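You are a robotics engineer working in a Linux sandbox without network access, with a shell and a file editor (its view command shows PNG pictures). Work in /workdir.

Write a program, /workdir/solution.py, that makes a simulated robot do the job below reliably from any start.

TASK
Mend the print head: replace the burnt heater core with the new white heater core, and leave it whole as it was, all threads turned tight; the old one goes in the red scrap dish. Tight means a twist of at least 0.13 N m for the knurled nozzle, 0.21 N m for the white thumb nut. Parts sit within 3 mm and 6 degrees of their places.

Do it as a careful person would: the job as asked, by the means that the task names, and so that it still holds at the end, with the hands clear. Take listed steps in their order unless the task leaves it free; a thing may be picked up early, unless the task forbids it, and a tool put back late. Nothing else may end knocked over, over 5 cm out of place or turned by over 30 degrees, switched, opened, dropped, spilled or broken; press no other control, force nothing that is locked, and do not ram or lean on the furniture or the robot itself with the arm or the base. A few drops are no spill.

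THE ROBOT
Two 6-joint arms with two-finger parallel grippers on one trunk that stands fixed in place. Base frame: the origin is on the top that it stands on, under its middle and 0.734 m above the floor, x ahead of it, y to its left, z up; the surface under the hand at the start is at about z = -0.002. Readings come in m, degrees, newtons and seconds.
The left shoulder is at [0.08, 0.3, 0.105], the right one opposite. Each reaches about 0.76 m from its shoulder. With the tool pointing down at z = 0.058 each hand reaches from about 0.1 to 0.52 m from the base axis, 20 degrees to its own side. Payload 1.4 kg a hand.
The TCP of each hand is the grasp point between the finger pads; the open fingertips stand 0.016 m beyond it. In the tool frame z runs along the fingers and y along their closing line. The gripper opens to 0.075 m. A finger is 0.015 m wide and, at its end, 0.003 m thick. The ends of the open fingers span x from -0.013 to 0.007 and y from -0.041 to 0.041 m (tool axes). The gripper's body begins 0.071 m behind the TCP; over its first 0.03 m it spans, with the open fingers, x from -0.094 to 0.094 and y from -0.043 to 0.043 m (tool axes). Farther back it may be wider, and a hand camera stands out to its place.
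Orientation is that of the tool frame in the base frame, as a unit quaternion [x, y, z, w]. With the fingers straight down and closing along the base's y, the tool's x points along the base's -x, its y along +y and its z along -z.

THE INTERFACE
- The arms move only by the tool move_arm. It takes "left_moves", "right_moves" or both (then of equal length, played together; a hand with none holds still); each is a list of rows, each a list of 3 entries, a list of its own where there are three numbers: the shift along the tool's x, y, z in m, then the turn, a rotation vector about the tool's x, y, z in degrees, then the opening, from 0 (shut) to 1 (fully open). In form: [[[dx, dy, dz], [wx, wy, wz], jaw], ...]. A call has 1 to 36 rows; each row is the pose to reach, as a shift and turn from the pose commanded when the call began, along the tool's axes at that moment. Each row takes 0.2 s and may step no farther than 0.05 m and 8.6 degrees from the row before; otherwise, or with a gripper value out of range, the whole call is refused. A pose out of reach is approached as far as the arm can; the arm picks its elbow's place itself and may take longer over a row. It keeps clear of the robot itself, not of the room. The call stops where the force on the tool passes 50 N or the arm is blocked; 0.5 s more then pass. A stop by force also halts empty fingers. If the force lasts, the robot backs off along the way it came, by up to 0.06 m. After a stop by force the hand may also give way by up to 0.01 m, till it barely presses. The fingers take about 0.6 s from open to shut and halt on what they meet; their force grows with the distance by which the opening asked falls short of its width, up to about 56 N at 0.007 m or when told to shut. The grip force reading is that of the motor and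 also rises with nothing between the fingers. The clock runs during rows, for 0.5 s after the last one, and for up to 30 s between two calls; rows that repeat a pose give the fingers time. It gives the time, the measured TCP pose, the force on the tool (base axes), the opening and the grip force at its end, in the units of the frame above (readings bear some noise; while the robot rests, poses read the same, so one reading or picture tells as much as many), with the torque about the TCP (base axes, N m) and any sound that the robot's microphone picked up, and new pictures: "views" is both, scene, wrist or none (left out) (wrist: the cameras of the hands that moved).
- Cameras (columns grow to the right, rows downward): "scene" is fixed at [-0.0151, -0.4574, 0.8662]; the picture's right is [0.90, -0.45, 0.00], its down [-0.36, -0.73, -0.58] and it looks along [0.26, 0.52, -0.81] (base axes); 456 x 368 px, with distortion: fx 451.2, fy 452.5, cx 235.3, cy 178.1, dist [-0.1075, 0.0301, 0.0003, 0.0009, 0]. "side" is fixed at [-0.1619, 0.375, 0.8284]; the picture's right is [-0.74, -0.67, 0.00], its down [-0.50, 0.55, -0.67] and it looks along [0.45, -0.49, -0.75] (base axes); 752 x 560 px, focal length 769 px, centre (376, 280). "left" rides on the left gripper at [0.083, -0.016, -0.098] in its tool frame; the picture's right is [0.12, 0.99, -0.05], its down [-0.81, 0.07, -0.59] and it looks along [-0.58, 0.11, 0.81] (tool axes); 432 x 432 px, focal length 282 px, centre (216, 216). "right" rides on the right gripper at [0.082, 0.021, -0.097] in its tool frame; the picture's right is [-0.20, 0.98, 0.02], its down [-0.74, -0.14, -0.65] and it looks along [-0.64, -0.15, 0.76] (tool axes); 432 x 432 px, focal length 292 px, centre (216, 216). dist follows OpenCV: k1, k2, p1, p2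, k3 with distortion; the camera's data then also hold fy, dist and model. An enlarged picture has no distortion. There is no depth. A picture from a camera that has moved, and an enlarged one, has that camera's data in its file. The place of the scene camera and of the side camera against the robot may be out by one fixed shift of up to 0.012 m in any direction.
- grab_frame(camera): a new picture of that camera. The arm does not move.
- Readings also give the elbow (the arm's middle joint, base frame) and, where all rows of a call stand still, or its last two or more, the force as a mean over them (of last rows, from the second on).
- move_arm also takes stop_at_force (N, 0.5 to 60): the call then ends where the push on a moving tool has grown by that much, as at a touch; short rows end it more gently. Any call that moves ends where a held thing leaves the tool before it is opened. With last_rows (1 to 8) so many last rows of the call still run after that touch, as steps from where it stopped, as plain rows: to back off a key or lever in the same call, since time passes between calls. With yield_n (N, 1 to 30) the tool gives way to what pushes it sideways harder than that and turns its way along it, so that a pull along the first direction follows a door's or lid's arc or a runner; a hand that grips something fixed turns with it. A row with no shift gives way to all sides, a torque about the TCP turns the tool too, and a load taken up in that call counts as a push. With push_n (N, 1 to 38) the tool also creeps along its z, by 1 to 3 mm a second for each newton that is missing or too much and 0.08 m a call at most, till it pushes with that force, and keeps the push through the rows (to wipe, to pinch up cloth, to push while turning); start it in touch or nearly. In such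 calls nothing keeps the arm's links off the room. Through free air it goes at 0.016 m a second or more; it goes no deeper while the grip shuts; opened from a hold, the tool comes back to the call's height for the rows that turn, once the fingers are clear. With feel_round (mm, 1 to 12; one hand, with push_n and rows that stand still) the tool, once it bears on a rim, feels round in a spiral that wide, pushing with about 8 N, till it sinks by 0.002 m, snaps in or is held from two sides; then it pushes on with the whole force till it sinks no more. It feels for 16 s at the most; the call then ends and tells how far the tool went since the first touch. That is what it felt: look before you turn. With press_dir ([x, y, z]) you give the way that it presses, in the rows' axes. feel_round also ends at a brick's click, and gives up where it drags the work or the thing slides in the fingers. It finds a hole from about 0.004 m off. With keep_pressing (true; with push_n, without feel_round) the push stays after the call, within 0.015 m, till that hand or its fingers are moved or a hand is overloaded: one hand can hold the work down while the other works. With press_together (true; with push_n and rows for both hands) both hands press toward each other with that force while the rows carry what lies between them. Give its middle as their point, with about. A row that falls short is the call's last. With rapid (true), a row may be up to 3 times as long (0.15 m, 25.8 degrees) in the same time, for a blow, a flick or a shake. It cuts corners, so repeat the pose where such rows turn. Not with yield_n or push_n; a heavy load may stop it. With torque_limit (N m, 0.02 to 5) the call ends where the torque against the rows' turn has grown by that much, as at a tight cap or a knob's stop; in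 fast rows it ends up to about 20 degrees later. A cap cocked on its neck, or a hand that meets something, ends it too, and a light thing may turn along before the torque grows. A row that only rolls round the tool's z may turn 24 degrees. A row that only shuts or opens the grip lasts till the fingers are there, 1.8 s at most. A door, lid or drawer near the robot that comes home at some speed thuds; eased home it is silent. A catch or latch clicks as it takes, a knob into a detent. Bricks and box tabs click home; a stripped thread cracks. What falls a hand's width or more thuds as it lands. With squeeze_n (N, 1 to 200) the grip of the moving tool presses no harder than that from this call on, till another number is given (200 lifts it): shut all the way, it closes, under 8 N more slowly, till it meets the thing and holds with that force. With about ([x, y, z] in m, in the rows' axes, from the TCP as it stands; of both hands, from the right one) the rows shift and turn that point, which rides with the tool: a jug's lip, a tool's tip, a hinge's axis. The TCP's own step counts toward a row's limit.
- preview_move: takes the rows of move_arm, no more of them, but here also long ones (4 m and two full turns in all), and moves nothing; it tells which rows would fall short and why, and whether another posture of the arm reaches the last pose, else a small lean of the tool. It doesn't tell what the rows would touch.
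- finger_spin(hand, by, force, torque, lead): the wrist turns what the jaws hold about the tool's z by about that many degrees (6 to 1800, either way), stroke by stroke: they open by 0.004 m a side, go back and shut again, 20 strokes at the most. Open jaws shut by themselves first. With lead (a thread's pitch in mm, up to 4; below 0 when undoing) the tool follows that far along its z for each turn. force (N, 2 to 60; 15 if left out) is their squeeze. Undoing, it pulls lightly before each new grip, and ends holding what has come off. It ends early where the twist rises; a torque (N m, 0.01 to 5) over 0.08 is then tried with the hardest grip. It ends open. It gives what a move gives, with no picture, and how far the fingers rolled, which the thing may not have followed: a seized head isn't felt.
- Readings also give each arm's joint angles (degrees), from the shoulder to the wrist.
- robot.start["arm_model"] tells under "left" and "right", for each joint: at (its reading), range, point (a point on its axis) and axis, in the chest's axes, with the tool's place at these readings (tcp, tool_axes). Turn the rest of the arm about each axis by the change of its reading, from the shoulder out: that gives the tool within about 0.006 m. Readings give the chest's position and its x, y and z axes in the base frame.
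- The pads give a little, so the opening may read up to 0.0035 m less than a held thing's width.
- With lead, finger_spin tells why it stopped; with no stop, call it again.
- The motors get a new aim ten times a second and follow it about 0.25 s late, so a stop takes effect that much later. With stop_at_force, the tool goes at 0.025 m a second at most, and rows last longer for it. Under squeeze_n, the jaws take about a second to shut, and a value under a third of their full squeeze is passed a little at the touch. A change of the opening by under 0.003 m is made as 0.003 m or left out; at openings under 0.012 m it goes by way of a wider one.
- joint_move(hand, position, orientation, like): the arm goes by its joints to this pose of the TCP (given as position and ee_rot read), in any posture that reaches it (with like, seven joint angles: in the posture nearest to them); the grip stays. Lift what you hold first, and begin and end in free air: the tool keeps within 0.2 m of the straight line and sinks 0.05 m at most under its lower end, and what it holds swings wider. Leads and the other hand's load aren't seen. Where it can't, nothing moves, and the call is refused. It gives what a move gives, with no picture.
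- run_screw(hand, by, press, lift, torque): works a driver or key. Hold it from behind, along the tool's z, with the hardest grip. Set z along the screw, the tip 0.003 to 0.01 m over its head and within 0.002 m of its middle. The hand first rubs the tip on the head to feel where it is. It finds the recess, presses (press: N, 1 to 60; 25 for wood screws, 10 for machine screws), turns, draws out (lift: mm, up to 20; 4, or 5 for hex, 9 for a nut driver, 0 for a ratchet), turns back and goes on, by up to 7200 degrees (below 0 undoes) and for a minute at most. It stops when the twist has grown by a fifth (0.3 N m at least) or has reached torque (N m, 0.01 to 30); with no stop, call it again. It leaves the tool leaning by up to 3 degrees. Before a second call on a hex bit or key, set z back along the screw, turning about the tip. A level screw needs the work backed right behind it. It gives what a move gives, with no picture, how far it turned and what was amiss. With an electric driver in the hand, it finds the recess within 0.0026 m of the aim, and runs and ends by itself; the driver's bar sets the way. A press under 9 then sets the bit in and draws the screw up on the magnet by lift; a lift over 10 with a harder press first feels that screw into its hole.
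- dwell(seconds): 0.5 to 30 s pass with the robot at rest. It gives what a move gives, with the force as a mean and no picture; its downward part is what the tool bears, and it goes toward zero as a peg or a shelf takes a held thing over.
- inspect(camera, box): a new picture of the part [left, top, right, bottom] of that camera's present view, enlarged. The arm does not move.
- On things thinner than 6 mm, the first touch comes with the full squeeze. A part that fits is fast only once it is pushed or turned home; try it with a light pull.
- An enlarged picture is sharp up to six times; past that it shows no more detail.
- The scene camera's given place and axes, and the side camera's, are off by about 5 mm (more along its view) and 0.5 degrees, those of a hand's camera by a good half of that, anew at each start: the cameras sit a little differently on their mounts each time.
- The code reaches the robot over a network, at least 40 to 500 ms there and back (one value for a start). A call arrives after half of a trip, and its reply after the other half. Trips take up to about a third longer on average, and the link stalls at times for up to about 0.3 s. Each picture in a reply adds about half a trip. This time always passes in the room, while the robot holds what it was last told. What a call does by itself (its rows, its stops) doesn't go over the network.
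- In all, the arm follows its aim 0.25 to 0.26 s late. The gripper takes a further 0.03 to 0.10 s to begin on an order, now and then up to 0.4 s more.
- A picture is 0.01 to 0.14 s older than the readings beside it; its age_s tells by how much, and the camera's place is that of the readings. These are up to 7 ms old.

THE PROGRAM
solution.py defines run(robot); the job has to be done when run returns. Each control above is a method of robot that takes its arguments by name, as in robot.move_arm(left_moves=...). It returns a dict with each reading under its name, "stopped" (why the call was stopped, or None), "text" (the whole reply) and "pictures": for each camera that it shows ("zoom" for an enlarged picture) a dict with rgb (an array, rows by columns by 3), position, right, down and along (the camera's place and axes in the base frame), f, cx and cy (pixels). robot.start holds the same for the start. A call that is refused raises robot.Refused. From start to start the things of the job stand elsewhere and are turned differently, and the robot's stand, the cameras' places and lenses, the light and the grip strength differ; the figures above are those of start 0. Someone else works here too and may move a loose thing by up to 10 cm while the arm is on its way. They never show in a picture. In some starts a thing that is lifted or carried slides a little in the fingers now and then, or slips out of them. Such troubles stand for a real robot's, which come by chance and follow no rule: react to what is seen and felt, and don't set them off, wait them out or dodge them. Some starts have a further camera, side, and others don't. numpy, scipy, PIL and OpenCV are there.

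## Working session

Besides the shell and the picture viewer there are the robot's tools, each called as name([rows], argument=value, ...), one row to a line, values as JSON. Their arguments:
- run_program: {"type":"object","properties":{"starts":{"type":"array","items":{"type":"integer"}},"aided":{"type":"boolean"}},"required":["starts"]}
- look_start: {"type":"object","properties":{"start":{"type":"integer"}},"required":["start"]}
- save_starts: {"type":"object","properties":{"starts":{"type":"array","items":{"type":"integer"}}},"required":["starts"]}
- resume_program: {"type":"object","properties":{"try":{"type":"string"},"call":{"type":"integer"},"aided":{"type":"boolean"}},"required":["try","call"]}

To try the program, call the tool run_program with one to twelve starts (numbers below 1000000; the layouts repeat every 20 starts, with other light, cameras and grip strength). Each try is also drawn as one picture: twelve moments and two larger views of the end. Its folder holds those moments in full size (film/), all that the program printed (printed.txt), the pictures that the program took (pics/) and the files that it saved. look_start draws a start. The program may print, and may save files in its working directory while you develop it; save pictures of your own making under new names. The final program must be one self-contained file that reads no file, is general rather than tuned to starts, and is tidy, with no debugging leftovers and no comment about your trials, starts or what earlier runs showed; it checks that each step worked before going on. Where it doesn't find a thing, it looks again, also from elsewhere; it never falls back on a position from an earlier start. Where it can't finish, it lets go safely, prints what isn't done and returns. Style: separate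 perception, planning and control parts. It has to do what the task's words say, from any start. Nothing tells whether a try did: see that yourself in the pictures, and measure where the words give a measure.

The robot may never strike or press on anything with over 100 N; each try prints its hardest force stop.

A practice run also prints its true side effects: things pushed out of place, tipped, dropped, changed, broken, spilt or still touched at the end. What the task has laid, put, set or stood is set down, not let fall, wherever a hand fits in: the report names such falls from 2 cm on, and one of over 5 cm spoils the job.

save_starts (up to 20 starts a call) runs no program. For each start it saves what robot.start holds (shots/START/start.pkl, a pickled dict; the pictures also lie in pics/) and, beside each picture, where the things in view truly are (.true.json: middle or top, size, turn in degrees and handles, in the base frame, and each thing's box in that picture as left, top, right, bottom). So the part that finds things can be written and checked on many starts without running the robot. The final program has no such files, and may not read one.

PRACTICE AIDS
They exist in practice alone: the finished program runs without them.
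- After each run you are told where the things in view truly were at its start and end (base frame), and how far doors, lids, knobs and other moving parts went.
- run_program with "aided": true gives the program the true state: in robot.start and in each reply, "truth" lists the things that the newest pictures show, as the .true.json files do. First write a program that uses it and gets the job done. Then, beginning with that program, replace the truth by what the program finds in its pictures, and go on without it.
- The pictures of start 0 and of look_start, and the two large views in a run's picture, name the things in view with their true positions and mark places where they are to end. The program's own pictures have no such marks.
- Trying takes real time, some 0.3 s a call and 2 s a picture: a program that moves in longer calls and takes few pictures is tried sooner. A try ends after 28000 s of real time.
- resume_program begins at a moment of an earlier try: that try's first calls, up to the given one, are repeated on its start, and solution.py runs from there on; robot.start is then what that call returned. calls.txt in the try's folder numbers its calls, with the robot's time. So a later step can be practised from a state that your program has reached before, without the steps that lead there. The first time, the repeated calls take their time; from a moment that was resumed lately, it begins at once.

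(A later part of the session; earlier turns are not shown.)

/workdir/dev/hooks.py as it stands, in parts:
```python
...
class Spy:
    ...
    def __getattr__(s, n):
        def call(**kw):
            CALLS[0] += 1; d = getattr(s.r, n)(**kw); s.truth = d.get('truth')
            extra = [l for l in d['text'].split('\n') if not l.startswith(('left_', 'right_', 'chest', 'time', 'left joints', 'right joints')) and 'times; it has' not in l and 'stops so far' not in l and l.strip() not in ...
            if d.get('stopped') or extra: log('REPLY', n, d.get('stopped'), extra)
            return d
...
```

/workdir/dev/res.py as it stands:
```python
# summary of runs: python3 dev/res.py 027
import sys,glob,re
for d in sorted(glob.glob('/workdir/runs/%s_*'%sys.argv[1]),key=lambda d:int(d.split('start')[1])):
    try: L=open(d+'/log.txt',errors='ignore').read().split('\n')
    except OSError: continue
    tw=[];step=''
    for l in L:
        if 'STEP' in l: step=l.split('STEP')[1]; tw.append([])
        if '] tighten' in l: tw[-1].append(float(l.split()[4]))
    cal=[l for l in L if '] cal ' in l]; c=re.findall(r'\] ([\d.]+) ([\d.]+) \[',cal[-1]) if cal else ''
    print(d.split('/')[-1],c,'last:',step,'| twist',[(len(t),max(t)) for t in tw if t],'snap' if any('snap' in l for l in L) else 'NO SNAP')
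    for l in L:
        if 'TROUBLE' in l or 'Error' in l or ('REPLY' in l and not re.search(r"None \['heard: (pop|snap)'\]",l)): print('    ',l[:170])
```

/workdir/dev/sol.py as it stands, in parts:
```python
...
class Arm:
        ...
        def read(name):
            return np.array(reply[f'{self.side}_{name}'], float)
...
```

```bash
cd /workdir && cp -r src old/src_v3 && python3 dev/res.py 028; cat runs/028_*/printed.txt | head -20
```

```text
028_start100 [('102.04', '100.31')] last:  fit the nut | twist [(6, 0.32), (6, 0.4)] snap
028_start101 [('93.87', '94.98')] last:  fit the nut | twist [(20, 0.27), (8, 0.39)] snap
     [393 p101] TROUBLE the cover is not where it was ['install', 'fetch', 'pick_up']
028_start106 [('92.21', '93.31')] last:  fit the nut | twist [(20, 0.29), (8, 0.41)] snap
     [410 p108] TROUBLE the cover is not where it was ['install', 'fetch', 'pick_up']
     [473 p125] REPLY move_arm stopped in row 6 (right hand): the held thing left the tool; the commanded pose is now the measured one ['stopped in row 6 (right hand): the hel
     [473 p125] TROUBLE a move was cut short (stopped in row 6 (right hand): the held thing left the tool; the commanded pose is now the measured one) ['install', 'put_on', 't
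028_start110 [('91.27', '91.82')] last:  fit the nut | twist [(22, 0.3), (7, 0.4)] snap
     [1 p-1] REPLY move_arm None ['head pan, tilt: [30.4, 52.5]']
     [2 p-1] REPLY move_arm None ['head pan, tilt: [30.4, 52.5]']
     [3 p-1] REPLY move_arm None ['head pan, tilt: [30.4, 52.5]']
     [4 p-1] REPLY move_arm None ['head pan, tilt: [30.4, 52.5]']
     [5 p-1] REPLY move_arm None ['head pan, tilt: [30.4, 52.5]']
     [6 p-1] REPLY move_arm None ['head pan, tilt: [30.4, 52.5]']
     [7 p-1] REPLY move_arm None ['head pan, tilt: [30.4, 52.5]']
     [8 p-1] REPLY move_arm None ['head pan, tilt: [30.4, 52.5]']
     [9 p-1] REPLY move_arm None ['head pan, tilt: [30.4, 52.5]']
     [10 p-1] REPLY move_arm None ['head pan, tilt: [30.4, 52.5]']
     [13 p1] REPLY move_arm None ['head pan, tilt: [30.4, 52.5]']
     [14 p1] REPLY move_arm None ['head pan, tilt: [30.4, 52.5]']
     [16 p2] REPLY move_arm None ['head pan, tilt: [30.4, 52.5]']
     [18 p3] REPLY move_arm None ['head pan, tilt: [30.4, 52.5]']
     [19 p3] REPLY move_arm None ['head pan, tilt: [30.4, 52.5]']
     [21 p4] REPLY move_arm None ['head pan, tilt: [30.4, 52.5]']
     [23 p5] REPLY move_arm None ['head pan, tilt: [30.4, 52.5]']
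     [24 p5] REPLY move_arm None ['head pan, tilt: [30.4, 52.5]']
     [25 p5] REPLY move_arm None ['head pan, tilt: [30.4, 52.5]']
     [26 p5] REPLY move_arm None ['head pan, tilt: [30.4, 52.5]']
     [30 p8] REPLY move_arm None ['head pan, tilt: [30.4, 52.5]']
     [32 p9] REPLY move_arm None ['head pan, tilt: [30.4, 52.5]']
     [34 p10] REPLY move_arm None ['head pan, tilt: [30.4, 52.5]']
     [36 p11] REPLY move_arm None ['head pan, tilt: [30.4, 52.5]']
     [38 p12] REPLY move_arm None ['head pan, tilt: [30.4, 52.5]']
     [40 p13] REPLY move_arm None ['head pan, tilt: [30.4, 52.5]']
     [41 p13] REPLY move_arm None ['head pan, tilt: [30.4, 52.5]']
     [42 p13] REPLY move_arm None ['head pan, tilt: [30.4, 52.5]']
     [43 p13] REPLY move_arm None ['head pan, tilt: [30.4, 52.5]']
     [44 p13] REPLY move_arm None ['head pan, tilt: [30.4, 52.5]']
     [47 p15] REPLY move_arm None ['head pan, tilt: [30.4, 52.5]']
     [49 p16] REPLY move_arm None ['head pan, tilt: [30.4, 52.5]']
     [51 p17] REPLY move_arm None ['head pan, tilt: [30.4, 52.5]']
     [53 p18] REPLY move_arm None ['head pan, tilt: [30.4, 52.5]']
     [54 p18] REPLY move_arm None ['head pan, tilt: [30.4, 52.5]']
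     [56 p19] REPLY move_arm None ['head pan, tilt: [30.4, 52.5]']
     [58 p20] REPLY move_arm None ['head pan, tilt: [30.4, 52.5]']
     [60 p21] REPLY move_arm None ['head pan, tilt: [30.4, 52.5]']
     [61 p21] REPLY move_arm None ['head pan, tilt: [30.4, 52.5]']
     [62 p21] REPLY move_arm None ['head pan, tilt: [30.4, 52.5]']
     [63 p21] REPLY move_arm None ['head pan, tilt: [30.4, 52.5]']
     [65 p22] REPLY move_arm None ['head pan, tilt: [30.4, 52.5]']
     [67 p23] REPLY move_arm None ['head pan, tilt: [30.4, 52.5]']
     [68 p23] REPLY move_arm None ['head pan, tilt: [30.4, 52.5]']
     [69 p23] REPLY move_arm None ['head pan, tilt: [30.4, 52.5]']
     [71 p24] REPLY move_arm None ['head pan, tilt: [30.4, 52.5]']
     [72 p24] REPLY move_arm None ['head pan, tilt: [30.4, 52.5]']
     [73 p24] REPLY move_arm None ['head pan, tilt: [30.4, 52.5]']
     [74 p24] REPLY move_arm None ['head pan, tilt: [30.4, 52.5]']
     [75 p24] REPLY move_arm None ['head pan, tilt: [30.4, 52.5]']
     [77 p25] REPLY move_arm None ['head pan, tilt: [30.4, 52.5]']
     [78 p25] REPLY move_arm None ['head pan, tilt: [30.4, 52.5]']
     [79 p25] REPLY move_arm None ['head pan, tilt: [30.4, 52.5]']
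     [80 p25] REPLY move_arm None ['head pan, tilt: [30.4, 52.5]']
     [82 p26] REPLY move_arm None ['head pan, tilt: [30.4, 52.5]']
     [83 p26] REPLY move_arm None ['head pan, tilt: [30.4, 52.5]']
     [84 p26] REPLY move_arm None ['head pan, tilt: [30.4, 52.5]']
     [85 p26] REPLY move_arm None ['head pan, tilt: [30.4, 52.5]']
     [87 p27] REPLY move_arm None ['head pan, tilt: [30.4, 52.5]']
     [88 p27] REPLY move_arm None ['head pan, tilt: [30.4, 52.5]']
     [89 p27] REPLY move_arm None ['head pan, tilt: [30.4, 52.5]']
     [90 p27] REPLY move_arm None ['head pan, tilt: [30.4, 52.5]']
     [91 p27] REPLY move_arm None ['head pan, tilt: [30.4, 52.5]']
     [92 p27] REPLY move_arm None ['head pan, tilt: [30.4, 52.5]']
     [94 p28] REPLY move_arm None ['head pan, tilt: [30.4, 52.5]']
     [95 p28] REPLY move_arm None ['head pan, tilt: [30.4, 52.5]']
     [96 p28] REPLY move_arm None ['head pan, tilt: [30.4, 52.5]']
     [97 p28] REPLY move_arm None ['head pan, tilt: [30.4, 52.5]']
     [98 p28] REPLY move_arm None ['head pan, tilt: [30.4, 52.5]']
     [99 p28] REPLY move_arm None ['head pan, tilt: [30.4, 52.5]']
     [100 p28] REPLY move_arm None ['head pan, tilt: [30.4, 52.5]']
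     [102 p29] REPLY move_arm None ['head pan, tilt: [30.4, 52.5]']
     [103 p29] REPLY move_arm None ['head pan, tilt: [30.4, 52.5]']
     [104 p29] REPLY move_arm None ['head pan, tilt: [30.4, 52.5]']
     [105 p29] REPLY move_arm None ['head pan, tilt: [30.4, 52.5]']
     [107 p30] REPLY move_arm None ['head pan, tilt: [30.4, 52.5]']
     [108 p30] REPLY move_arm None ['head pan, tilt: [30.4, 52.5]']
     [109 p30] REPLY move_arm None ['head pan, tilt: [30.4, 52.5]']
     [110 p30] REPLY move_arm None ['head pan, tilt: [30.4, 52.5]']
     [111 p30] REPLY move_arm None ['head pan, tilt: [30.4, 52.5]']
     [112 p30] REPLY move_arm None ['head pan, tilt: [30.4, 52.5]']
     [114 p31] REPLY move_arm None ['head pan, tilt: [30.4, 52.5]']
     [115 p31] REPLY move_arm None ['head pan, tilt: [30.4, 52.5]']
     [116 p31] REPLY move_arm None ['head pan, tilt: [30.4, 52.5]']
     [117 p31] REPLY move_arm None ['head pan, tilt: [30.4, 52.5]']
     [118 p31] REPLY move_arm None ['head pan, tilt: [30.4, 52.5]']
     [119 p31] REPLY move_arm None ['head pan, tilt: [30.4, 52.5]']
     [120 p31] REPLY move_arm None ['head pan, tilt: [30.4, 52.5]']
     [121 p31] REPLY move_arm None ['head pan, tilt: [30.4, 52.5]']
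     [123 p32] REPLY move_arm None ['head pan, tilt: [30.4, 52.5]']
     [125 p33] REPLY move_arm None ['head pan, tilt: [30.4, 52.5]']
     [126 p33] REPLY move_arm None ['head pan, tilt: [30.4, 52.5]']
     [127 p33] REPLY move_arm None ['head pan, tilt: [30.4, 52.5]']
     [128 p33] REPLY move_arm None ['head pan, tilt: [30.4, 52.5]']
     [129 p33] REPLY move_arm None ['head pan, tilt: [30.4, 52.5]']
     [130 p33] REPLY move_arm None ['head pan, tilt: [30.4, 52.5]']
     [131 p33] REPLY move_arm None ['head pan, tilt: [30.4, 52.5]']
     [132 p33] REPLY move_arm None ['head pan, tilt: [30.4, 52.5]']
     [133 p33] REPLY move_arm None ['head pan, tilt: [30.4, 52.5]']
     [135 p34] REPLY move_arm None ['head pan, tilt: [30.4, 52.5]']
     [137 p35] REPLY move_arm None ['head pan, tilt: [30.4, 52.5]']
     [138 p35] REPLY move_arm None ['head pan, tilt: [30.4, 52.5]']
     [139 p35] REPLY move_arm None ['head pan, tilt: [30.4, 52.5]']
     [141 p36] REPLY move_arm None ['head pan, tilt: [30.4, 52.5]']
     [142 p36] REPLY move_arm None ['head pan, tilt: [30.4, 52.5]']
     [143 p36] REPLY move_arm None ['head pan, tilt: [30.4, 52.5]']
     [144 p36] REPLY move_arm None ['head pan, tilt: [30.4, 52.5]']
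     [145 p36] REPLY move_arm None ['head pan, tilt: [30.4, 52.5]']
     [146 p36] REPLY move_arm None ['head pan, tilt: [30.4, 52.5]']
     [147 p36] REPLY move_arm None ['head pan, tilt: [30.4, 52.5]']
     [149 p37] REPLY move_arm None ['head pan, tilt: [30.4, 52.5]']
     [151 p38] REPLY move_arm None ['head pan, tilt: [30.4, 52.5]']
     [152 p38] REPLY move_arm None ['head pan, tilt: [30.4, 52.5]']
     [153 p38] REPLY move_arm None ['head pan, tilt: [30.4, 52.5]']
     [154 p38] REPLY move_arm None ['head pan, tilt: [30.4, 52.5]']
     [155 p38] REPLY move_arm None ['head pan, tilt: [30.4, 52.5]']
     [156 p38] REPLY move_arm None ['head pan, tilt: [30.4, 52.5]']
     [157 p38] REPLY move_arm None ['head pan, tilt: [30.4, 52.5]']
     [158 p38] REPLY move_arm None ['head pan, tilt: [30.4, 52.5]']
     [159 p38] REPLY move_arm None ['head pan, tilt: [30.4, 52.5]']
     [161 p39] REPLY move_arm None ['head pan, tilt: [30.4, 52.5]']
     [163 p40] REPLY move_arm None ['head pan, tilt: [30.4, 52.5]']
     [165 p41] REPLY move_arm None ['head pan, tilt: [30.4, 52.5]']
     [166 p41] REPLY move_arm None ['head pan, tilt: [30.4, 52.5]']
     [167 p41] REPLY move_arm None ['head pan, tilt: [30.4, 52.5]']
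     [168 p41] REPLY move_arm None ['head pan, tilt: [30.4, 52.5]']
     [169 p41] REPLY move_arm None ['head pan, tilt: [30.4, 52.5]']
     [170 p41] REPLY move_arm None ['head pan, tilt: [30.4, 52.5]', 'heard: pop']
     [171 p41] REPLY move_arm None ['head pan, tilt: [30.4, 52.5]']
     [172 p41] REPLY move_arm None ['head pan, tilt: [30.4, 52.5]']
     [173 p41] REPLY move_arm None ['head pan, tilt: [30.4, 52.5]']
     [175 p42] REPLY move_arm None ['head pan, tilt: [30.4, 52.5]']
     [177 p43] REPLY move_arm None ['head pan, tilt: [30.4, 52.5]']
     [178 p43] REPLY move_arm None ['head pan, tilt: [30.4, 52.5]']
     [179 p43] REPLY move_arm None ['head pan, tilt: [30.4, 52.5]']
     [180 p43] REPLY move_arm None ['head pan, tilt: [30.4, 52.5]']
     [181 p43] REPLY move_arm None ['head pan, tilt: [30.4, 52.5]']
     [182 p43] REPLY move_arm None ['head pan, tilt: [30.4, 52.5]']
     [183 p43] REPLY move_arm None ['head pan, tilt: [30.4, 52.5]']
     [184 p43] REPLY move_arm None ['head pan, tilt: [30.4, 52.5]']
     [185 p43] REPLY move_arm None ['head pan, tilt: [30.4, 52.5]']
     [187 p44] REPLY move_arm None ['head pan, tilt: [30.4, 52.5]']
     [189 p45] REPLY move_arm None ['head pan, tilt: [30.4, 52.5]']
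     [190 p45] REPLY move_arm None ['head pan, tilt: [30.4, 52.5]']
     [192 p46] REPLY move_arm None ['head pan, tilt: [30.4, 52.5]']
     [193 p46] REPLY move_arm None ['head pan, tilt: [30.4, 52.5]']
     [194 p46] REPLY move_arm None ['head pan, tilt: [30.4, 52.5]']
     [195 p46] REPLY move_arm None ['head pan, tilt: [30.4, 52.5]']
     [196 p46] REPLY move_arm None ['head pan, tilt: [30.4, 52.5]']
     [198 p47] REPLY move_arm None ['head pan, tilt: [30.4, 52.5]']
     [199 p47] REPLY move_arm None ['head pan, tilt: [30.4, 52.5]']
     [200 p47] REPLY move_arm None ['head pan, tilt: [30.4, 52.5]']
     [201 p47] REPLY move_arm None ['head pan, tilt: [30.4, 52.5]']
     [202 p47] REPLY move_arm None ['head pan, tilt: [30.4, 52.5]']
     [204 p48] REPLY move_arm None ['head pan, tilt: [30.4, 52.5]']
     [205 p48] REPLY move_arm None ['head pan, tilt: [30.4, 52.5]']
     [206 p48] REPLY move_arm None ['head pan, tilt: [30.4, 52.5]']
     [207 p48] REPLY move_arm None ['head pan, tilt: [30.4, 52.5]']
     [208 p48] REPLY move_arm None ['head pan, tilt: [30.4, 52.5]']
     [209 p48] REPLY move_arm None ['head pan, tilt: [30.4, 52.5]']
     [210 p48] REPLY move_arm None ['head pan, tilt: [30.4, 52.5]']
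     [212 p49] REPLY move_arm None ['head pan, tilt: [30.4, 52.5]']
     [213 p49] REPLY move_arm None ['head pan, tilt: [30.4, 52.5]']
     [214 p49] REPLY move_arm None ['head pan, tilt: [30.4, 52.5]']
     [215 p49] REPLY move_arm None ['head pan, tilt: [30.4, 52.5]']
     [216 p49] REPLY move_arm None ['head pan, tilt: [30.4, 52.5]']
     [217 p49] REPLY move_arm None ['head pan, tilt: [30.4, 52.5]']
     [218 p49] REPLY move_arm None ['head pan, tilt: [30.4, 52.5]']
     [220 p50] REPLY move_arm None ['head pan, tilt: [30.4, 52.5]']
     [221 p50] REPLY move_arm None ['head pan, tilt: [30.4, 52.5]']
     [222 p50] REPLY move_arm None ['head pan, tilt: [30.4, 52.5]']
     [223 p50] REPLY move_arm None ['head pan, tilt: [30.4, 52.5]']
     [224 p50] REPLY move_arm None ['head pan, tilt: [30.4, 52.5]']
     [225 p50] REPLY move_arm None ['head pan, tilt: [30.4, 52.5]']
     [226 p50] REPLY move_arm None ['head pan, tilt: [30.4, 52.5]']
     [227 p50] REPLY move_arm None ['head pan, tilt: [30.4, 52.5]']
     [229 p51] REPLY move_arm None ['head pan, tilt: [30.4, 52.5]']
     [231 p52] REPLY move_arm None ['head pan, tilt: [30.4, 52.5]']
     [232 p52] REPLY move_arm None ['head pan, tilt: [30.4, 52.5]']
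     [233 p52] REPLY move_arm None ['head pan, tilt: [30.4, 52.5]']
     [234 p52] REPLY move_arm None ['head pan, tilt: [30.4, 52.5]']
     [235 p52] REPLY move_arm None ['head pan, tilt: [30.4, 52.5]']
     [236 p52] REPLY move_arm None ['head pan, tilt: [30.4, 52.5]']
     [237 p52] REPLY move_arm None ['head pan, tilt: [30.4, 52.5]']
     [238 p52] REPLY move_arm None ['head pan, tilt: [30.4, 52.5]']
     [240 p53] REPLY move_arm None ['head pan, tilt: [30.4, 52.5]']
     [242 p54] REPLY move_arm None ['head pan, tilt: [30.4, 52.5]']
     [243 p54] REPLY move_arm None ['head pan, tilt: [30.4, 52.5]']
     [245 p55] REPLY move_arm None ['head pan, tilt: [30.4, 52.5]']
     [246 p55] REPLY move_arm None ['head pan, tilt: [30.4, 52.5]']
     [247 p55] REPLY move_arm None ['head pan, tilt: [30.4, 52.5]']
     [248 p55] REPLY move_arm None ['head pan, tilt: [30.4, 52.5]']
     [249 p55] REPLY move_arm None ['head pan, tilt: [30.4, 52.5]']
     [250 p55] REPLY move_arm None ['head pan, tilt: [30.4, 52.5]']
     [251 p55] REPLY move_arm None ['head pan, tilt: [30.4, 52.5]']
     [253 p56] REPLY move_arm None ['head pan, tilt: [30.4, 52.5]']
     [254 p56] REPLY move_arm None ['head pan, tilt: [30.4, 52.5]']
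     [256 p57] REPLY move_arm None ['head pan, tilt: [30.4, 52.5]']
     [258 p58] REPLY move_arm None ['head pan, tilt: [30.4, 52.5]']
     [259 p58] REPLY move_arm None ['head pan, tilt: [30.4, 52.5]']
     [260 p58] REPLY move_arm None ['head pan, tilt: [30.4, 52.5]']
     [261 p58] REPLY move_arm None ['head pan, tilt: [30.4, 52.5]']
     [262 p58] REPLY move_arm None ['head pan, tilt: [30.4, 52.5]']
     [263 p58] REPLY move_arm None ['head pan, tilt: [30.4, 52.5]']
     [264 p58] REPLY move_arm None ['head pan, tilt: [30.4, 52.5]']
     [265 p58] REPLY move_arm None ['head pan, tilt: [30.4, 52.5]']
     [266 p58] REPLY move_arm None ['head pan, tilt: [30.4, 52.5]']
     [268 p59] REPLY move_arm None ['head pan, tilt: [30.4, 52.5]']
     [270 p60] REPLY move_arm None ['head pan, tilt: [30.4, 52.5]']
< truncated lines 219-265 >
...']
     [344 p86] REPLY move_arm None ['head pan, tilt: [30.4, 52.5]']
     [345 p86] REPLY move_arm None ['head pan, tilt: [30.4, 52.5]']
     [346 p86] REPLY move_arm None ['head pan, tilt: [30.4, 52.5]']
     [348 p87] REPLY move_arm None ['head pan, tilt: [30.4, 52.5]']
     [349 p87] REPLY move_arm None ['head pan, tilt: [30.4, 52.5]']
     [350 p87] REPLY move_arm None ['head pan, tilt: [30.4, 52.5]']
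     [351 p87] REPLY move_arm None ['head pan, tilt: [30.4, 52.5]']
     [353 p88] REPLY move_arm None ['head pan, tilt: [30.4, 52.5]']
     [354 p88] REPLY move_arm None ['head pan, tilt: [30.4, 52.5]']
     [355 p88] REPLY move_arm None ['head pan, tilt: [30.4, 52.5]']
     [357 p89] REPLY move_arm None ['head pan, tilt: [30.4, 52.5]']
     [358 p89] REPLY move_arm None ['head pan, tilt: [30.4, 52.5]']
     [360 p90] REPLY move_arm None ['head pan, tilt: [30.4, 52.5]']
     [361 p90] REPLY move_arm None ['head pan, tilt: [30.4, 52.5]']
     [362 p90] REPLY move_arm None ['head pan, tilt: [30.4, 52.5]']
     [364 p91] REPLY move_arm None ['head pan, tilt: [30.4, 52.5]']
     [365 p91] REPLY move_arm None ['head pan, tilt: [30.4, 52.5]']
     [366 p91] REPLY move_arm None ['head pan, tilt: [30.4, 52.5]']
     [367 p91] REPLY move_arm None ['head pan, tilt: [30.4, 52.5]']
     [369 p92] REPLY move_arm None ['head pan, tilt: [30.4, 52.5]']
     [370 p92] REPLY move_arm None ['head pan, tilt: [30.4, 52.5]']
     [371 p92] REPLY move_arm None ['head pan, tilt: [30.4, 52.5]']
     [372 p92] REPLY move_arm None ['head pan, tilt: [30.4, 52.5]']
     [373 p92] REPLY move_arm None ['head pan, tilt: [30.4, 52.5]']
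     [374 p92] REPLY move_arm None ['head pan, tilt: [30.4, 52.5]']
     [375 p92] REPLY move_arm None ['head pan, tilt: [30.4, 52.5]']
     [376 p92] REPLY move_arm None ['head pan, tilt: [30.4, 52.5]']
     [377 p92] REPLY move_arm None ['head pan, tilt: [30.4, 52.5]']
     [378 p92] REPLY move_arm None ['head pan, tilt: [30.4, 52.5]']
     [379 p92] REPLY move_arm None ['head pan, tilt: [30.4, 52.5]']
     [380 p92] REPLY move_arm None ['head pan, tilt: [30.4, 52.5]']
     [381 p92] REPLY move_arm None ['head pan, tilt: [30.4, 52.5]']
     [382 p92] REPLY move_arm None ['head pan, tilt: [30.4, 52.5]']
     [383 p92] REPLY move_arm None ['head pan, tilt: [30.4, 52.5]']
     [384 p92] REPLY move_arm None ['head pan, tilt: [30.4, 52.5]']
     [385 p92] REPLY move_arm None ['head pan, tilt: [30.4, 52.5]']
     [386 p92] REPLY move_arm None ['head pan, tilt: [30.4, 52.5]']
     [387 p92] REPLY move_arm None ['head pan, tilt: [30.4, 52.5]']
     [388 p92] REPLY move_arm None ['head pan, tilt: [30.4, 52.5]']
     [389 p92] REPLY move_arm None ['head pan, tilt: [30.4, 52.5]']
     [390 p92] REPLY move_arm None ['head pan, tilt: [30.4, 52.5]']
     [391 p92] REPLY move_arm None ['head pan, tilt: [30.4, 52.5]']
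     [392 p92] REPLY move_arm None ['head pan, tilt: [30.4, 52.5]']
     [393 p92] REPLY move_arm None ['head pan, tilt: [30.4, 52.5]']
     [394 p92] REPLY move_arm None ['head pan, tilt: [30.4, 52.5]']
     [395 p92] REPLY move_arm None ['head pan, tilt: [30.4, 52.5]']
     [397 p93] REPLY move_arm None ['head pan, tilt: [30.4, 52.5]']
     [399 p94] REPLY move_arm None ['head pan, tilt: [30.4, 52.5]']
     [401 p95] REPLY move_arm None ['head pan, tilt: [30.4, 52.5]']
     [402 p95] REPLY move_arm None ['head pan, tilt: [30.4, 52.5]']
     [404 p96] REPLY move_arm None ['head pan, tilt: [30.4, 52.5]']
     [405 p96] REPLY move_arm None ['head pan, tilt: [30.4, 52.5]']
     [407 p97] REPLY move_arm None ['head pan, tilt: [30.4, 52.5]']
     [410 p99] REPLY move_arm None ['head pan, tilt: [30.4, 52.5]']
     [411 p99] REPLY move_arm None ['head pan, tilt: [30.4, 52.5]']
     [414 p101] REPLY move_arm None ['head pan, tilt: [30.4, 52.5]']
     [415 p101] REPLY move_arm None ['head pan, tilt: [30.4, 52.5]']
     [416 p101] REPLY move_arm None ['head pan, tilt: [30.4, 52.5]']
     [417 p101] REPLY move_arm None ['head pan, tilt: [30.4, 52.5]']
     [418 p101] REPLY move_arm None ['head pan, tilt: [30.4, 52.5]']
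     [419 p101] REPLY move_arm None ['head pan, tilt: [30.4, 52.5]']
     [420 p101] REPLY move_arm None ['head pan, tilt: [30.4, 52.5]']
     [421 p101] REPLY move_arm None ['head pan, tilt: [30.4, 52.5]']
     [422 p101] REPLY move_arm None ['head pan, tilt: [30.4, 52.5]']
     [424 p102] REPLY move_arm None ['head pan, tilt: [30.4, 52.5]']
     [426 p103] REPLY move_arm None ['head pan, tilt: [30.4, 52.5]']
     [427 p103] REPLY move_arm None ['head pan, tilt: [30.4, 52.5]']
     [428 p103] REPLY move_arm None ['head pan, tilt: [30.4, 52.5]']
     [429 p103] REPLY move_arm None ['head pan, tilt: [30.4, 52.5]']
     [430 p103] REPLY move_arm None ['head pan, tilt: [30.4, 52.5]']
     [431 p103] REPLY move_arm None ['head pan, tilt: [30.4, 52.5]']
     [432 p103] REPLY move_arm None ['head pan, tilt: [30.4, 52.5]']
     [433 p103] REPLY move_arm None ['head pan, tilt: [30.4, 52.5]']
     [434 p103] REPLY move_arm None ['head pan, tilt: [30.4, 52.5]']
     [435 p103] REPLY move_arm None ['head pan, tilt: [30.4, 52.5]', 'heard: snap']
     [436 p103] REPLY move_arm None ['head pan, tilt: [30.4, 52.5]']
     [437 p103] REPLY move_arm None ['head pan, tilt: [30.4, 52.5]']
     [438 p103] REPLY move_arm None ['head pan, tilt: [30.4, 52.5]']
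     [440 p104] REPLY move_arm None ['head pan, tilt: [30.4, 52.5]']
     [442 p105] REPLY move_arm None ['head pan, tilt: [30.4, 52.5]']
     [444 p106] REPLY move_arm None ['head pan, tilt: [30.4, 52.5]']
     [446 p107] REPLY move_arm None ['head pan, tilt: [30.4, 52.5]']
     [447 p107] REPLY move_arm None ['head pan, tilt: [30.4, 52.5]']
     [449 p108] REPLY move_arm None ['head pan, tilt: [30.4, 52.5]']
     [452 p110] REPLY move_arm None ['head pan, tilt: [30.4, 52.5]']
     [453 p110] REPLY move_arm None ['head pan, tilt: [30.4, 52.5]']
     [454 p110] REPLY move_arm None ['head pan, tilt: [30.4, 52.5]']
     [457 p112] REPLY move_arm None ['head pan, tilt: [30.4, 52.5]']
     [458 p112] REPLY move_arm None ['head pan, tilt: [30.4, 52.5]']
     [459 p112] REPLY move_arm None ['head pan, tilt: [30.4, 52.5]']
     [462 p114] REPLY move_arm None ['head pan, tilt: [30.4, 52.5]']
     [463 p114] REPLY move_arm None ['head pan, tilt: [30.4, 52.5]']
     [464 p114] REPLY move_arm None ['head pan, tilt: [30.4, 52.5]']
     [465 p114] REPLY move_arm None ['head pan, tilt: [30.4, 52.5]']
     [466 p114] REPLY move_arm None ['head pan, tilt: [30.4, 52.5]']
     [467 p114] REPLY move_arm None ['head pan, tilt: [30.4, 52.5]']
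     [468 p114] REPLY move_arm None ['head pan, tilt: [30.4, 52.5]']
     [469 p114] REPLY move_arm None ['head pan, tilt: [30.4, 52.5]']
     [471 p115] REPLY move_arm None ['head pan, tilt: [30.4, 52.5]']
     [473 p116] REPLY move_arm None ['head pan, tilt: [30.4, 52.5]']
     [475 p117] REPLY move_arm None ['head pan, tilt: [30.4, 52.5]']
     [476 p117] REPLY move_arm None ['head pan, tilt: [30.4, 52.5]']
     [477 p117] REPLY move_arm None ['head pan, tilt: [30.4, 52.5]']
     [479 p118] REPLY move_arm None ['head pan, tilt: [30.4, 52.5]']
     [481 p119] REPLY move_arm None ['head pan, tilt: [30.4, 52.5]']
     [482 p119] REPLY move_arm None ['head pan, tilt: [30.4, 52.5]']
     [483 p119] REPLY move_arm None ['head pan, tilt: [30.4, 52.5]']
     [485 p120] REPLY move_arm None ['head pan, tilt: [30.4, 52.5]']
     [488 p122] REPLY move_arm None ['head pan, tilt: [30.4, 52.5]']
     [489 p122] REPLY move_arm None ['head pan, tilt: [30.4, 52.5]']
     [490 p122] REPLY move_arm None ['head pan, tilt: [30.4, 52.5]']
     [493 p124] REPLY move_arm None ['head pan, tilt: [30.4, 52.5]']
     [494 p124] REPLY move_arm None ['head pan, tilt: [30.4, 52.5]']
     [495 p124] REPLY move_arm None ['head pan, tilt: [30.4, 52.5]']
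     [496 p124] REPLY move_arm None ['head pan, tilt: [30.4, 52.5]']
     [497 p124] REPLY move_arm None ['head pan, tilt: [30.4, 52.5]']
     [498 p124] REPLY move_arm None ['head pan, tilt: [30.4, 52.5]']
     [499 p124] REPLY move_arm None ['head pan, tilt: [30.4, 52.5]']
     [500 p124] REPLY move_arm None ['head pan, tilt: [30.4, 52.5]']
     [502 p125] REPLY move_arm None ['head pan, tilt: [30.4, 52.5]']
     [503 p125] REPLY move_arm None ['head pan, tilt: [30.4, 52.5]']
     [505 p126] REPLY move_arm None ['head pan, tilt: [30.4, 52.5]']
     [507 p127] REPLY move_arm None ['head pan, tilt: [30.4, 52.5]']
     [509 p128] REPLY move_arm None ['head pan, tilt: [30.4, 52.5]']
     [510 p128] REPLY move_arm None ['head pan, tilt: [30.4, 52.5]']
     [511 p128] REPLY move_arm None ['head pan, tilt: [30.4, 52.5]']
     [513 p129] REPLY move_arm None ['head pan, tilt: [30.4, 52.5]']
     [514 p129] REPLY move_arm None ['head pan, tilt: [30.4, 52.5]']
     [515 p129] REPLY move_arm None ['head pan, tilt: [30.4, 52.5]']
     [516 p129] REPLY move_arm None ['head pan, tilt: [30.4, 52.5]']
     [517 p129] REPLY move_arm None ['head pan, tilt: [30.4, 52.5]']
     [519 p130] REPLY move_arm None ['head pan, tilt: [30.4, 52.5]']
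     [520 p130] REPLY move_arm None ['head pan, tilt: [30.4, 52.5]']
     [521 p130] REPLY move_arm None ['head pan, tilt: [30.4, 52.5]']
     [522 p130] REPLY move_arm None ['head pan, tilt: [30.4, 52.5]']
     [523 p130] REPLY move_arm None ['head pan, tilt: [30.4, 52.5]']
     [525 p131] REPLY move_arm None ['head pan, tilt: [30.4, 52.5]']
     [526 p131] REPLY move_arm None ['head pan, tilt: [30.4, 52.5]']
     [527 p131] REPLY move_arm None ['head pan, tilt: [30.4, 52.5]']
     [528 p131] REPLY move_arm None ['head pan, tilt: [30.4, 52.5]']
     [529 p131] REPLY move_arm None ['head pan, tilt: [30.4, 52.5]']
     [531 p132] REPLY move_arm None ['head pan, tilt: [30.4, 52.5]']
     [532 p132] REPLY move_arm None ['head pan, tilt: [30.4, 52.5]']
     [533 p132] REPLY move_arm None ['head pan, tilt: [30.4, 52.5]']
     [534 p132] REPLY move_arm None ['head pan, tilt: [30.4, 52.5]']
     [535 p132] REPLY move_arm None ['head pan, tilt: [30.4, 52.5]']
     [537 p133] REPLY move_arm None ['head pan, tilt: [30.4, 52.5]']
     [538 p133] REPLY move_arm None ['head pan, tilt: [30.4, 52.5]']
     [539 p133] REPLY move_arm None ['head pan, tilt: [30.4, 52.5]']
     [540 p133] REPLY move_arm None ['head pan, tilt: [30.4, 52.5]']
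     [541 p133] REPLY move_arm None ['head pan, tilt: [30.4, 52.5]']
     [543 p134] REPLY move_arm None ['head pan, tilt: [30.4, 52.5]']
     [544 p134] REPLY move_arm None ['head pan, tilt: [30.4, 52.5]']
     [545 p134] REPLY move_arm None ['head pan, tilt: [30.4, 52.5]']
     [546 p134] REPLY move_arm None ['head pan, tilt: [30.4, 52.5]']
     [548 p135] REPLY move_arm None ['head pan, tilt: [30.4, 52.5]']
     [549 p135] REPLY move_arm None ['head pan, tilt: [30.4, 52.5]']
     [550 p135] REPLY move_arm None ['head pan, tilt: [30.4, 52.5]']
     [551 p135] REPLY move_arm None ['head pan, tilt: [30.4, 52.5]']
     [552 p135] REPLY move_arm None ['head pan, tilt: [30.4, 52.5]']
     [554 p136] REPLY move_arm None ['head pan, tilt: [30.4, 52.5]']
     [555 p136] REPLY move_arm None ['head pan, tilt: [30.4, 52.5]']
     [556 p136] REPLY move_arm None ['head pan, tilt: [30.4, 52.5]']
     [557 p136] REPLY move_arm None ['head pan, tilt: [30.4, 52.5]']
     [558 p136] REPLY move_arm None ['head pan, tilt: [30.4, 52.5]']
     [560 p137] REPLY move_arm None ['head pan, tilt: [30.4, 52.5]']
     [562 p138] REPLY move_arm None ['head pan, tilt: [30.4, 52.5]']
     [563 p138] REPLY move_arm None ['head pan, tilt: [30.4, 52.5]']
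     [564 p138] REPLY move_arm None ['head pan, tilt: [30.4, 52.5]']
     [566 p139] REPLY move_arm None ['head pan, tilt: [30.4, 52.5]']
     [567 p139] REPLY move_arm None ['head pan, tilt: [30.4, 52.5]']
     [568 p139] REPLY move_arm None ['head pan, tilt: [30.4, 52.5]']
     [569 p139] REPLY move_arm None ['head pan, tilt: [30.4, 52.5]']
     [570 p139] REPLY move_arm None ['head pan, tilt: [30.4, 52.5]']
     [571 p139] REPLY move_arm None ['head pan, tilt: [30.4, 52.5]']
     [572 p139] REPLY move_arm None ['head pan, tilt: [30.4, 52.5]']
     [573 p139] REPLY move_arm None ['head pan, tilt: [30.4, 52.5]']
     [574 p139] REPLY move_arm None ['head pan, tilt: [30.4, 52.5]']
     [575 p139] REPLY move_arm None ['head pan, tilt: [30.4, 52.5]']
     [576 p139] REPLY move_arm None ['head pan, tilt: [30.4, 52.5]']
     [577 p139] REPLY move_arm None ['head pan, tilt: [30.4, 52.5]']
     [578 p139] REPLY move_arm None ['head pan, tilt: [30.4, 52.5]']
     [580 p140] REPLY move_arm None ['head pan, tilt: [30.4, 52.5]']
     [581 p140] REPLY move_arm None ['head pan, tilt: [30.4, 52.5]']
     [582 p140] REPLY move_arm None ['head pan, tilt: [30.4, 52.5]']
     [583 p140] REPLY move_arm None ['head pan, tilt: [30.4, 52.5]']
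     [584 p140] REPLY move_arm None ['head pan, tilt: [30.4, 52.5]']
     [585 p140] REPLY move_arm None ['head pan, tilt: [30.4, 52.5]']
028_start111 [('95.06', '101.32')] last:  fit the nut | twist [(4, 0.32), (8, 0.47)] snap
     [562 p152] REPLY move_arm None ["right hand out of reach, approached as far as the arm can: row 1 (row 1: the arm can't take that pose from this posture; short by 0.0 m a
     [562 p152] TROUBLE a move was cut short (out of reach) ['install', 'screw_down', 'let_go', 'grip', 'play', 'play']
028_start112 [('88.42', '88.98')] last:  fit the nut | twist [(7, 0.37), (7, 0.45)] snap
028_start113 [('97.38', '98.05')] last:  fit the nut | twist [(6, 0.33), (6, 0.43)] snap
     [505 p133] TROUBLE the fingers do not line up with the nozzle ['install', 'screw_down', 'line_up']
028_start114 [('96.68', '107.25')] last:  fit the nut | twist [(24, 0.31), (6, 0.39)] snap
     [268 p70] TROUBLE the new core is not where it was ['install', 'fetch', 'pick_up']
028_start115 [('91.84', '92.48')] last:  fit the nut | twist [(6, 0.32), (7, 0.41)] snap
028_start116 [('100.29', '110.34')] last:  fit the nut | twist [(8, 0.3), (6, 0.44)] snap
028_start117 [('98.79', '108.08')] last:  fit the nut | twist [(4, 0.31), (4, 0.45)] snap
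     [166 p48] REPLY move_arm stopped in row 5 (right hand): the held thing left the tool; the commanded pose is now the measured one ['stopped in row 5 (right hand): the held
     [166 p48] TROUBLE a move was cut short (stopped in row 5 (right hand): the held thing left the tool; the commanded pose is now the measured one) ['remove', 'park', 'set_d
     [308 p80] TROUBLE something is in the way of the hand ['install', 'fetch', 'pick_up', 'settle']
     [549 p147] TROUBLE the duct cannot be gripped as its seat needs ['install', 'fetch']
     [635 p168] TROUBLE the duct cannot be gripped as its seat needs ['install', 'fetch']
     [730 p190] TROUBLE the duct cannot be gripped as its seat needs ['install', 'fetch']
     [829 p213] TROUBLE the duct cannot be gripped as its seat needs ['install', 'fetch']
028_start118 [('93.75', '94.56')] last:  fit the nut | twist [(20, 0.33), (6, 0.41)] snap
```

```bash
cd /workdir && sed -i "s/'left_', 'right_', 'chest', 'time',/'left_', 'right_', 'head pan', 'chest', 'time',/" dev/hooks.py && python3 - <<'E'
s=open('/workdir/dev/res.py').read()
s=s.replace("    for l in L:\n        if 'TROUBLE'","    n=0\n    for l in L:\n        if 'head pan' in l or n>12: continue\n        if 'TROUBLE'").replace("print('    ',l[:170])","print('    ',l[:150]); n+=1")
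open('/workdir/dev/res.py','w').write(s)
E
grep -v "head pan" runs/028_start117/log.txt | awk -F'[][ ]' '$2>=150 && $2<=200' | cut -c1-170 | head -50
```

```text
[151 p45] head 0.81 [-0.48  0.39  0.12 -0.04 -0.04 -0.08 -0.  ]
[151 p45] fit duct 0.78 0.93 [ 0.03  0.03 -0.24 -0.05 -0.    0.02] 0
[151 p45] line up duct -0.24 [-1.45 -1.45  5.58 -0.61  0.01 -0.16] bias [ 0.61  0.73 -0.59 -0.82 -0.1   0.08]
[154 p46] head 0.86 [-0.96  0.46 -0.07 -0.81 -0.05  0.24 -0.  ]
[154 p46] fit duct 0.87 0.93 [ 0.    0.02 -0.03 -0.03 -0.01 -0.01] 0
[154 p46] line up duct -0.27 [ 0.93 -0.63  0.23  0.76  0.07 -0.24] bias [ 1.67 -0.35 -0.33 -0.01 -0.05 -0.16]
[157 p46] pull 8 [-0.32 -0.61  7.11 -0.06  0.12 -0.15] [-0.6 -0.4 -1.3] 44.10
[158 p46] pull 14 [-0.66  0.33 14.8   0.03  0.05  0.02] [-1.4 -4.  -0.7] 44.10
[159 p46] pull 20 [ 1.03  0.61 21.27  0.21 -0.09 -0.07] [-1.3 -1.5 -1.8] 44.10
[160 p46] pull 26 [ 1.07  0.68 27.4   0.22 -0.09 -0.07] [-1.4 -1.3 -0.7] 44.10
[163 p47] fit duct 0.88 0.88 [ 0.51 -0.09 -0.38 -0.02  0.4  -0.  ] 1
[163 p47] best cost 6.35 lean 0.44 q [ 17.26   9.82 119.48  47.99  91.12  63.58]
[163 p47] route [76, 103, 123, 142]
[165 p48] spot 0.27 1.00
[166 p48] REPLY move_arm stopped in row 5 (right hand): the held thing left the tool; the commanded pose is now the measured one ['stopped in row 5 (right hand): the held
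[166 p48] TROUBLE a move was cut short (stopped in row 5 (right hand): the held thing left the tool; the commanded pose is now the measured one) ['remove', 'park', 'set_d
[170 p48] route [56, 79, 100, 118]
[172 p49] peaks [9.49]
[172 p49] guess [ 290.  -162.5]
[173 p50] fit duct 0.81 0.85 [ 0.43  0.64 -3.18  0.   -0.   -0.15] 0
[173 p50] fit duct 0.60 0.77 [ 0.73  0.24 -2.69  0.   -0.    7.1 ] 180
[173 p50] best cost 2.54 lean 0.00 q [ 18.72  10.13 120.03  47.34  90.72  63.48]
[173 p50] route [55, 81, 102, 119]
[175 p51] fit duct 0.90 0.87 [ 0.43  0.4  -0.38 -0.   -0.   -0.32] 0
[175 p51] fetch 0.88 [ 305.76 -175.97   -5.66] level -2.10 miss [  0.57  -2.3  -51.71  -0.04   0.44  -0.27]
[177 p52] fit duct 0.83 0.89 [-0.04  0.77  0.78 -0.   -0.    0.03] 0
[177 p52] fetch 0.86 [ 305.22 -175.51   -4.88] level -2.10 miss [ -0.76   0.07 -23.41  -0.08  -0.14  -0.23]
[179 p53] fit duct 0.86 0.88 [-0.31  0.93  0.66 -0.   -0.    0.04] 0
[179 p53] fetch 0.87 [ 304.91 -174.58   -4.22] level -2.10 miss [ 0.14  0.79  0.73  0.11  0.07 -0.2 ]
[182 p54] fit duct 0.87 0.91 [-0.16 -0.08  0.35 -0.07 -0.75 -0.58] 0
[182 p54] best cost 6.35 lean 0.63 q [ 16.78  10.3  119.06  48.48  90.18  63.12]
[182 p54] route [13, 41, 67, 85]
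[184 p55] spot 0.29 1.00
[189 p55] set down duct [ 1.11 -0.62 -2.7  -0.11 -0.32  0.39]
[192 p55] STEP take off the cover
[192 p55] CHECKPOINT 5 call 192 t 425.10
[192 p55] best cost 7.12 lean 5.00 q [55.29 29.73 70.66 71.7  90.8  -3.28]
[192 p55] route [72, 97, 117, 136]
[194 p56] head 0.98 [ 0.22  0.94 -0.37  0.28  0.28 -0.   -0.  ]
[196 p57] head 0.96 [-0.11 -0.61  0.25 -0.17  0.1  -0.13 -0.  ]
[196 p57] fit cover 0.97 0.91 [ 0.    0.01 -0.04  0.01  0.01  0.  ] 0
[196 p57] line up cover -0.04 [ 1.21 -0.31  7.21 -0.34 -0.28  0.12] bias [ 1.   -0.38 -0.24 -0.12 -0.42 -0.03]
[200 p58] head 0.96 [-0.7   0.28 -0.13 -0.03 -0.02 -0.02 -0.  ]
[200 p58] fit cover 0.98 0.91 [-0.    0.   -0.02  0.01  0.01  0.  ] 0
[200 p58] line up cover -0.05 [ 0.85 -1.    1.24  0.09 -0.04  0.21] bias [ 1.71 -0.68 -0.1  -0.09 -0.4  -0.01]
```

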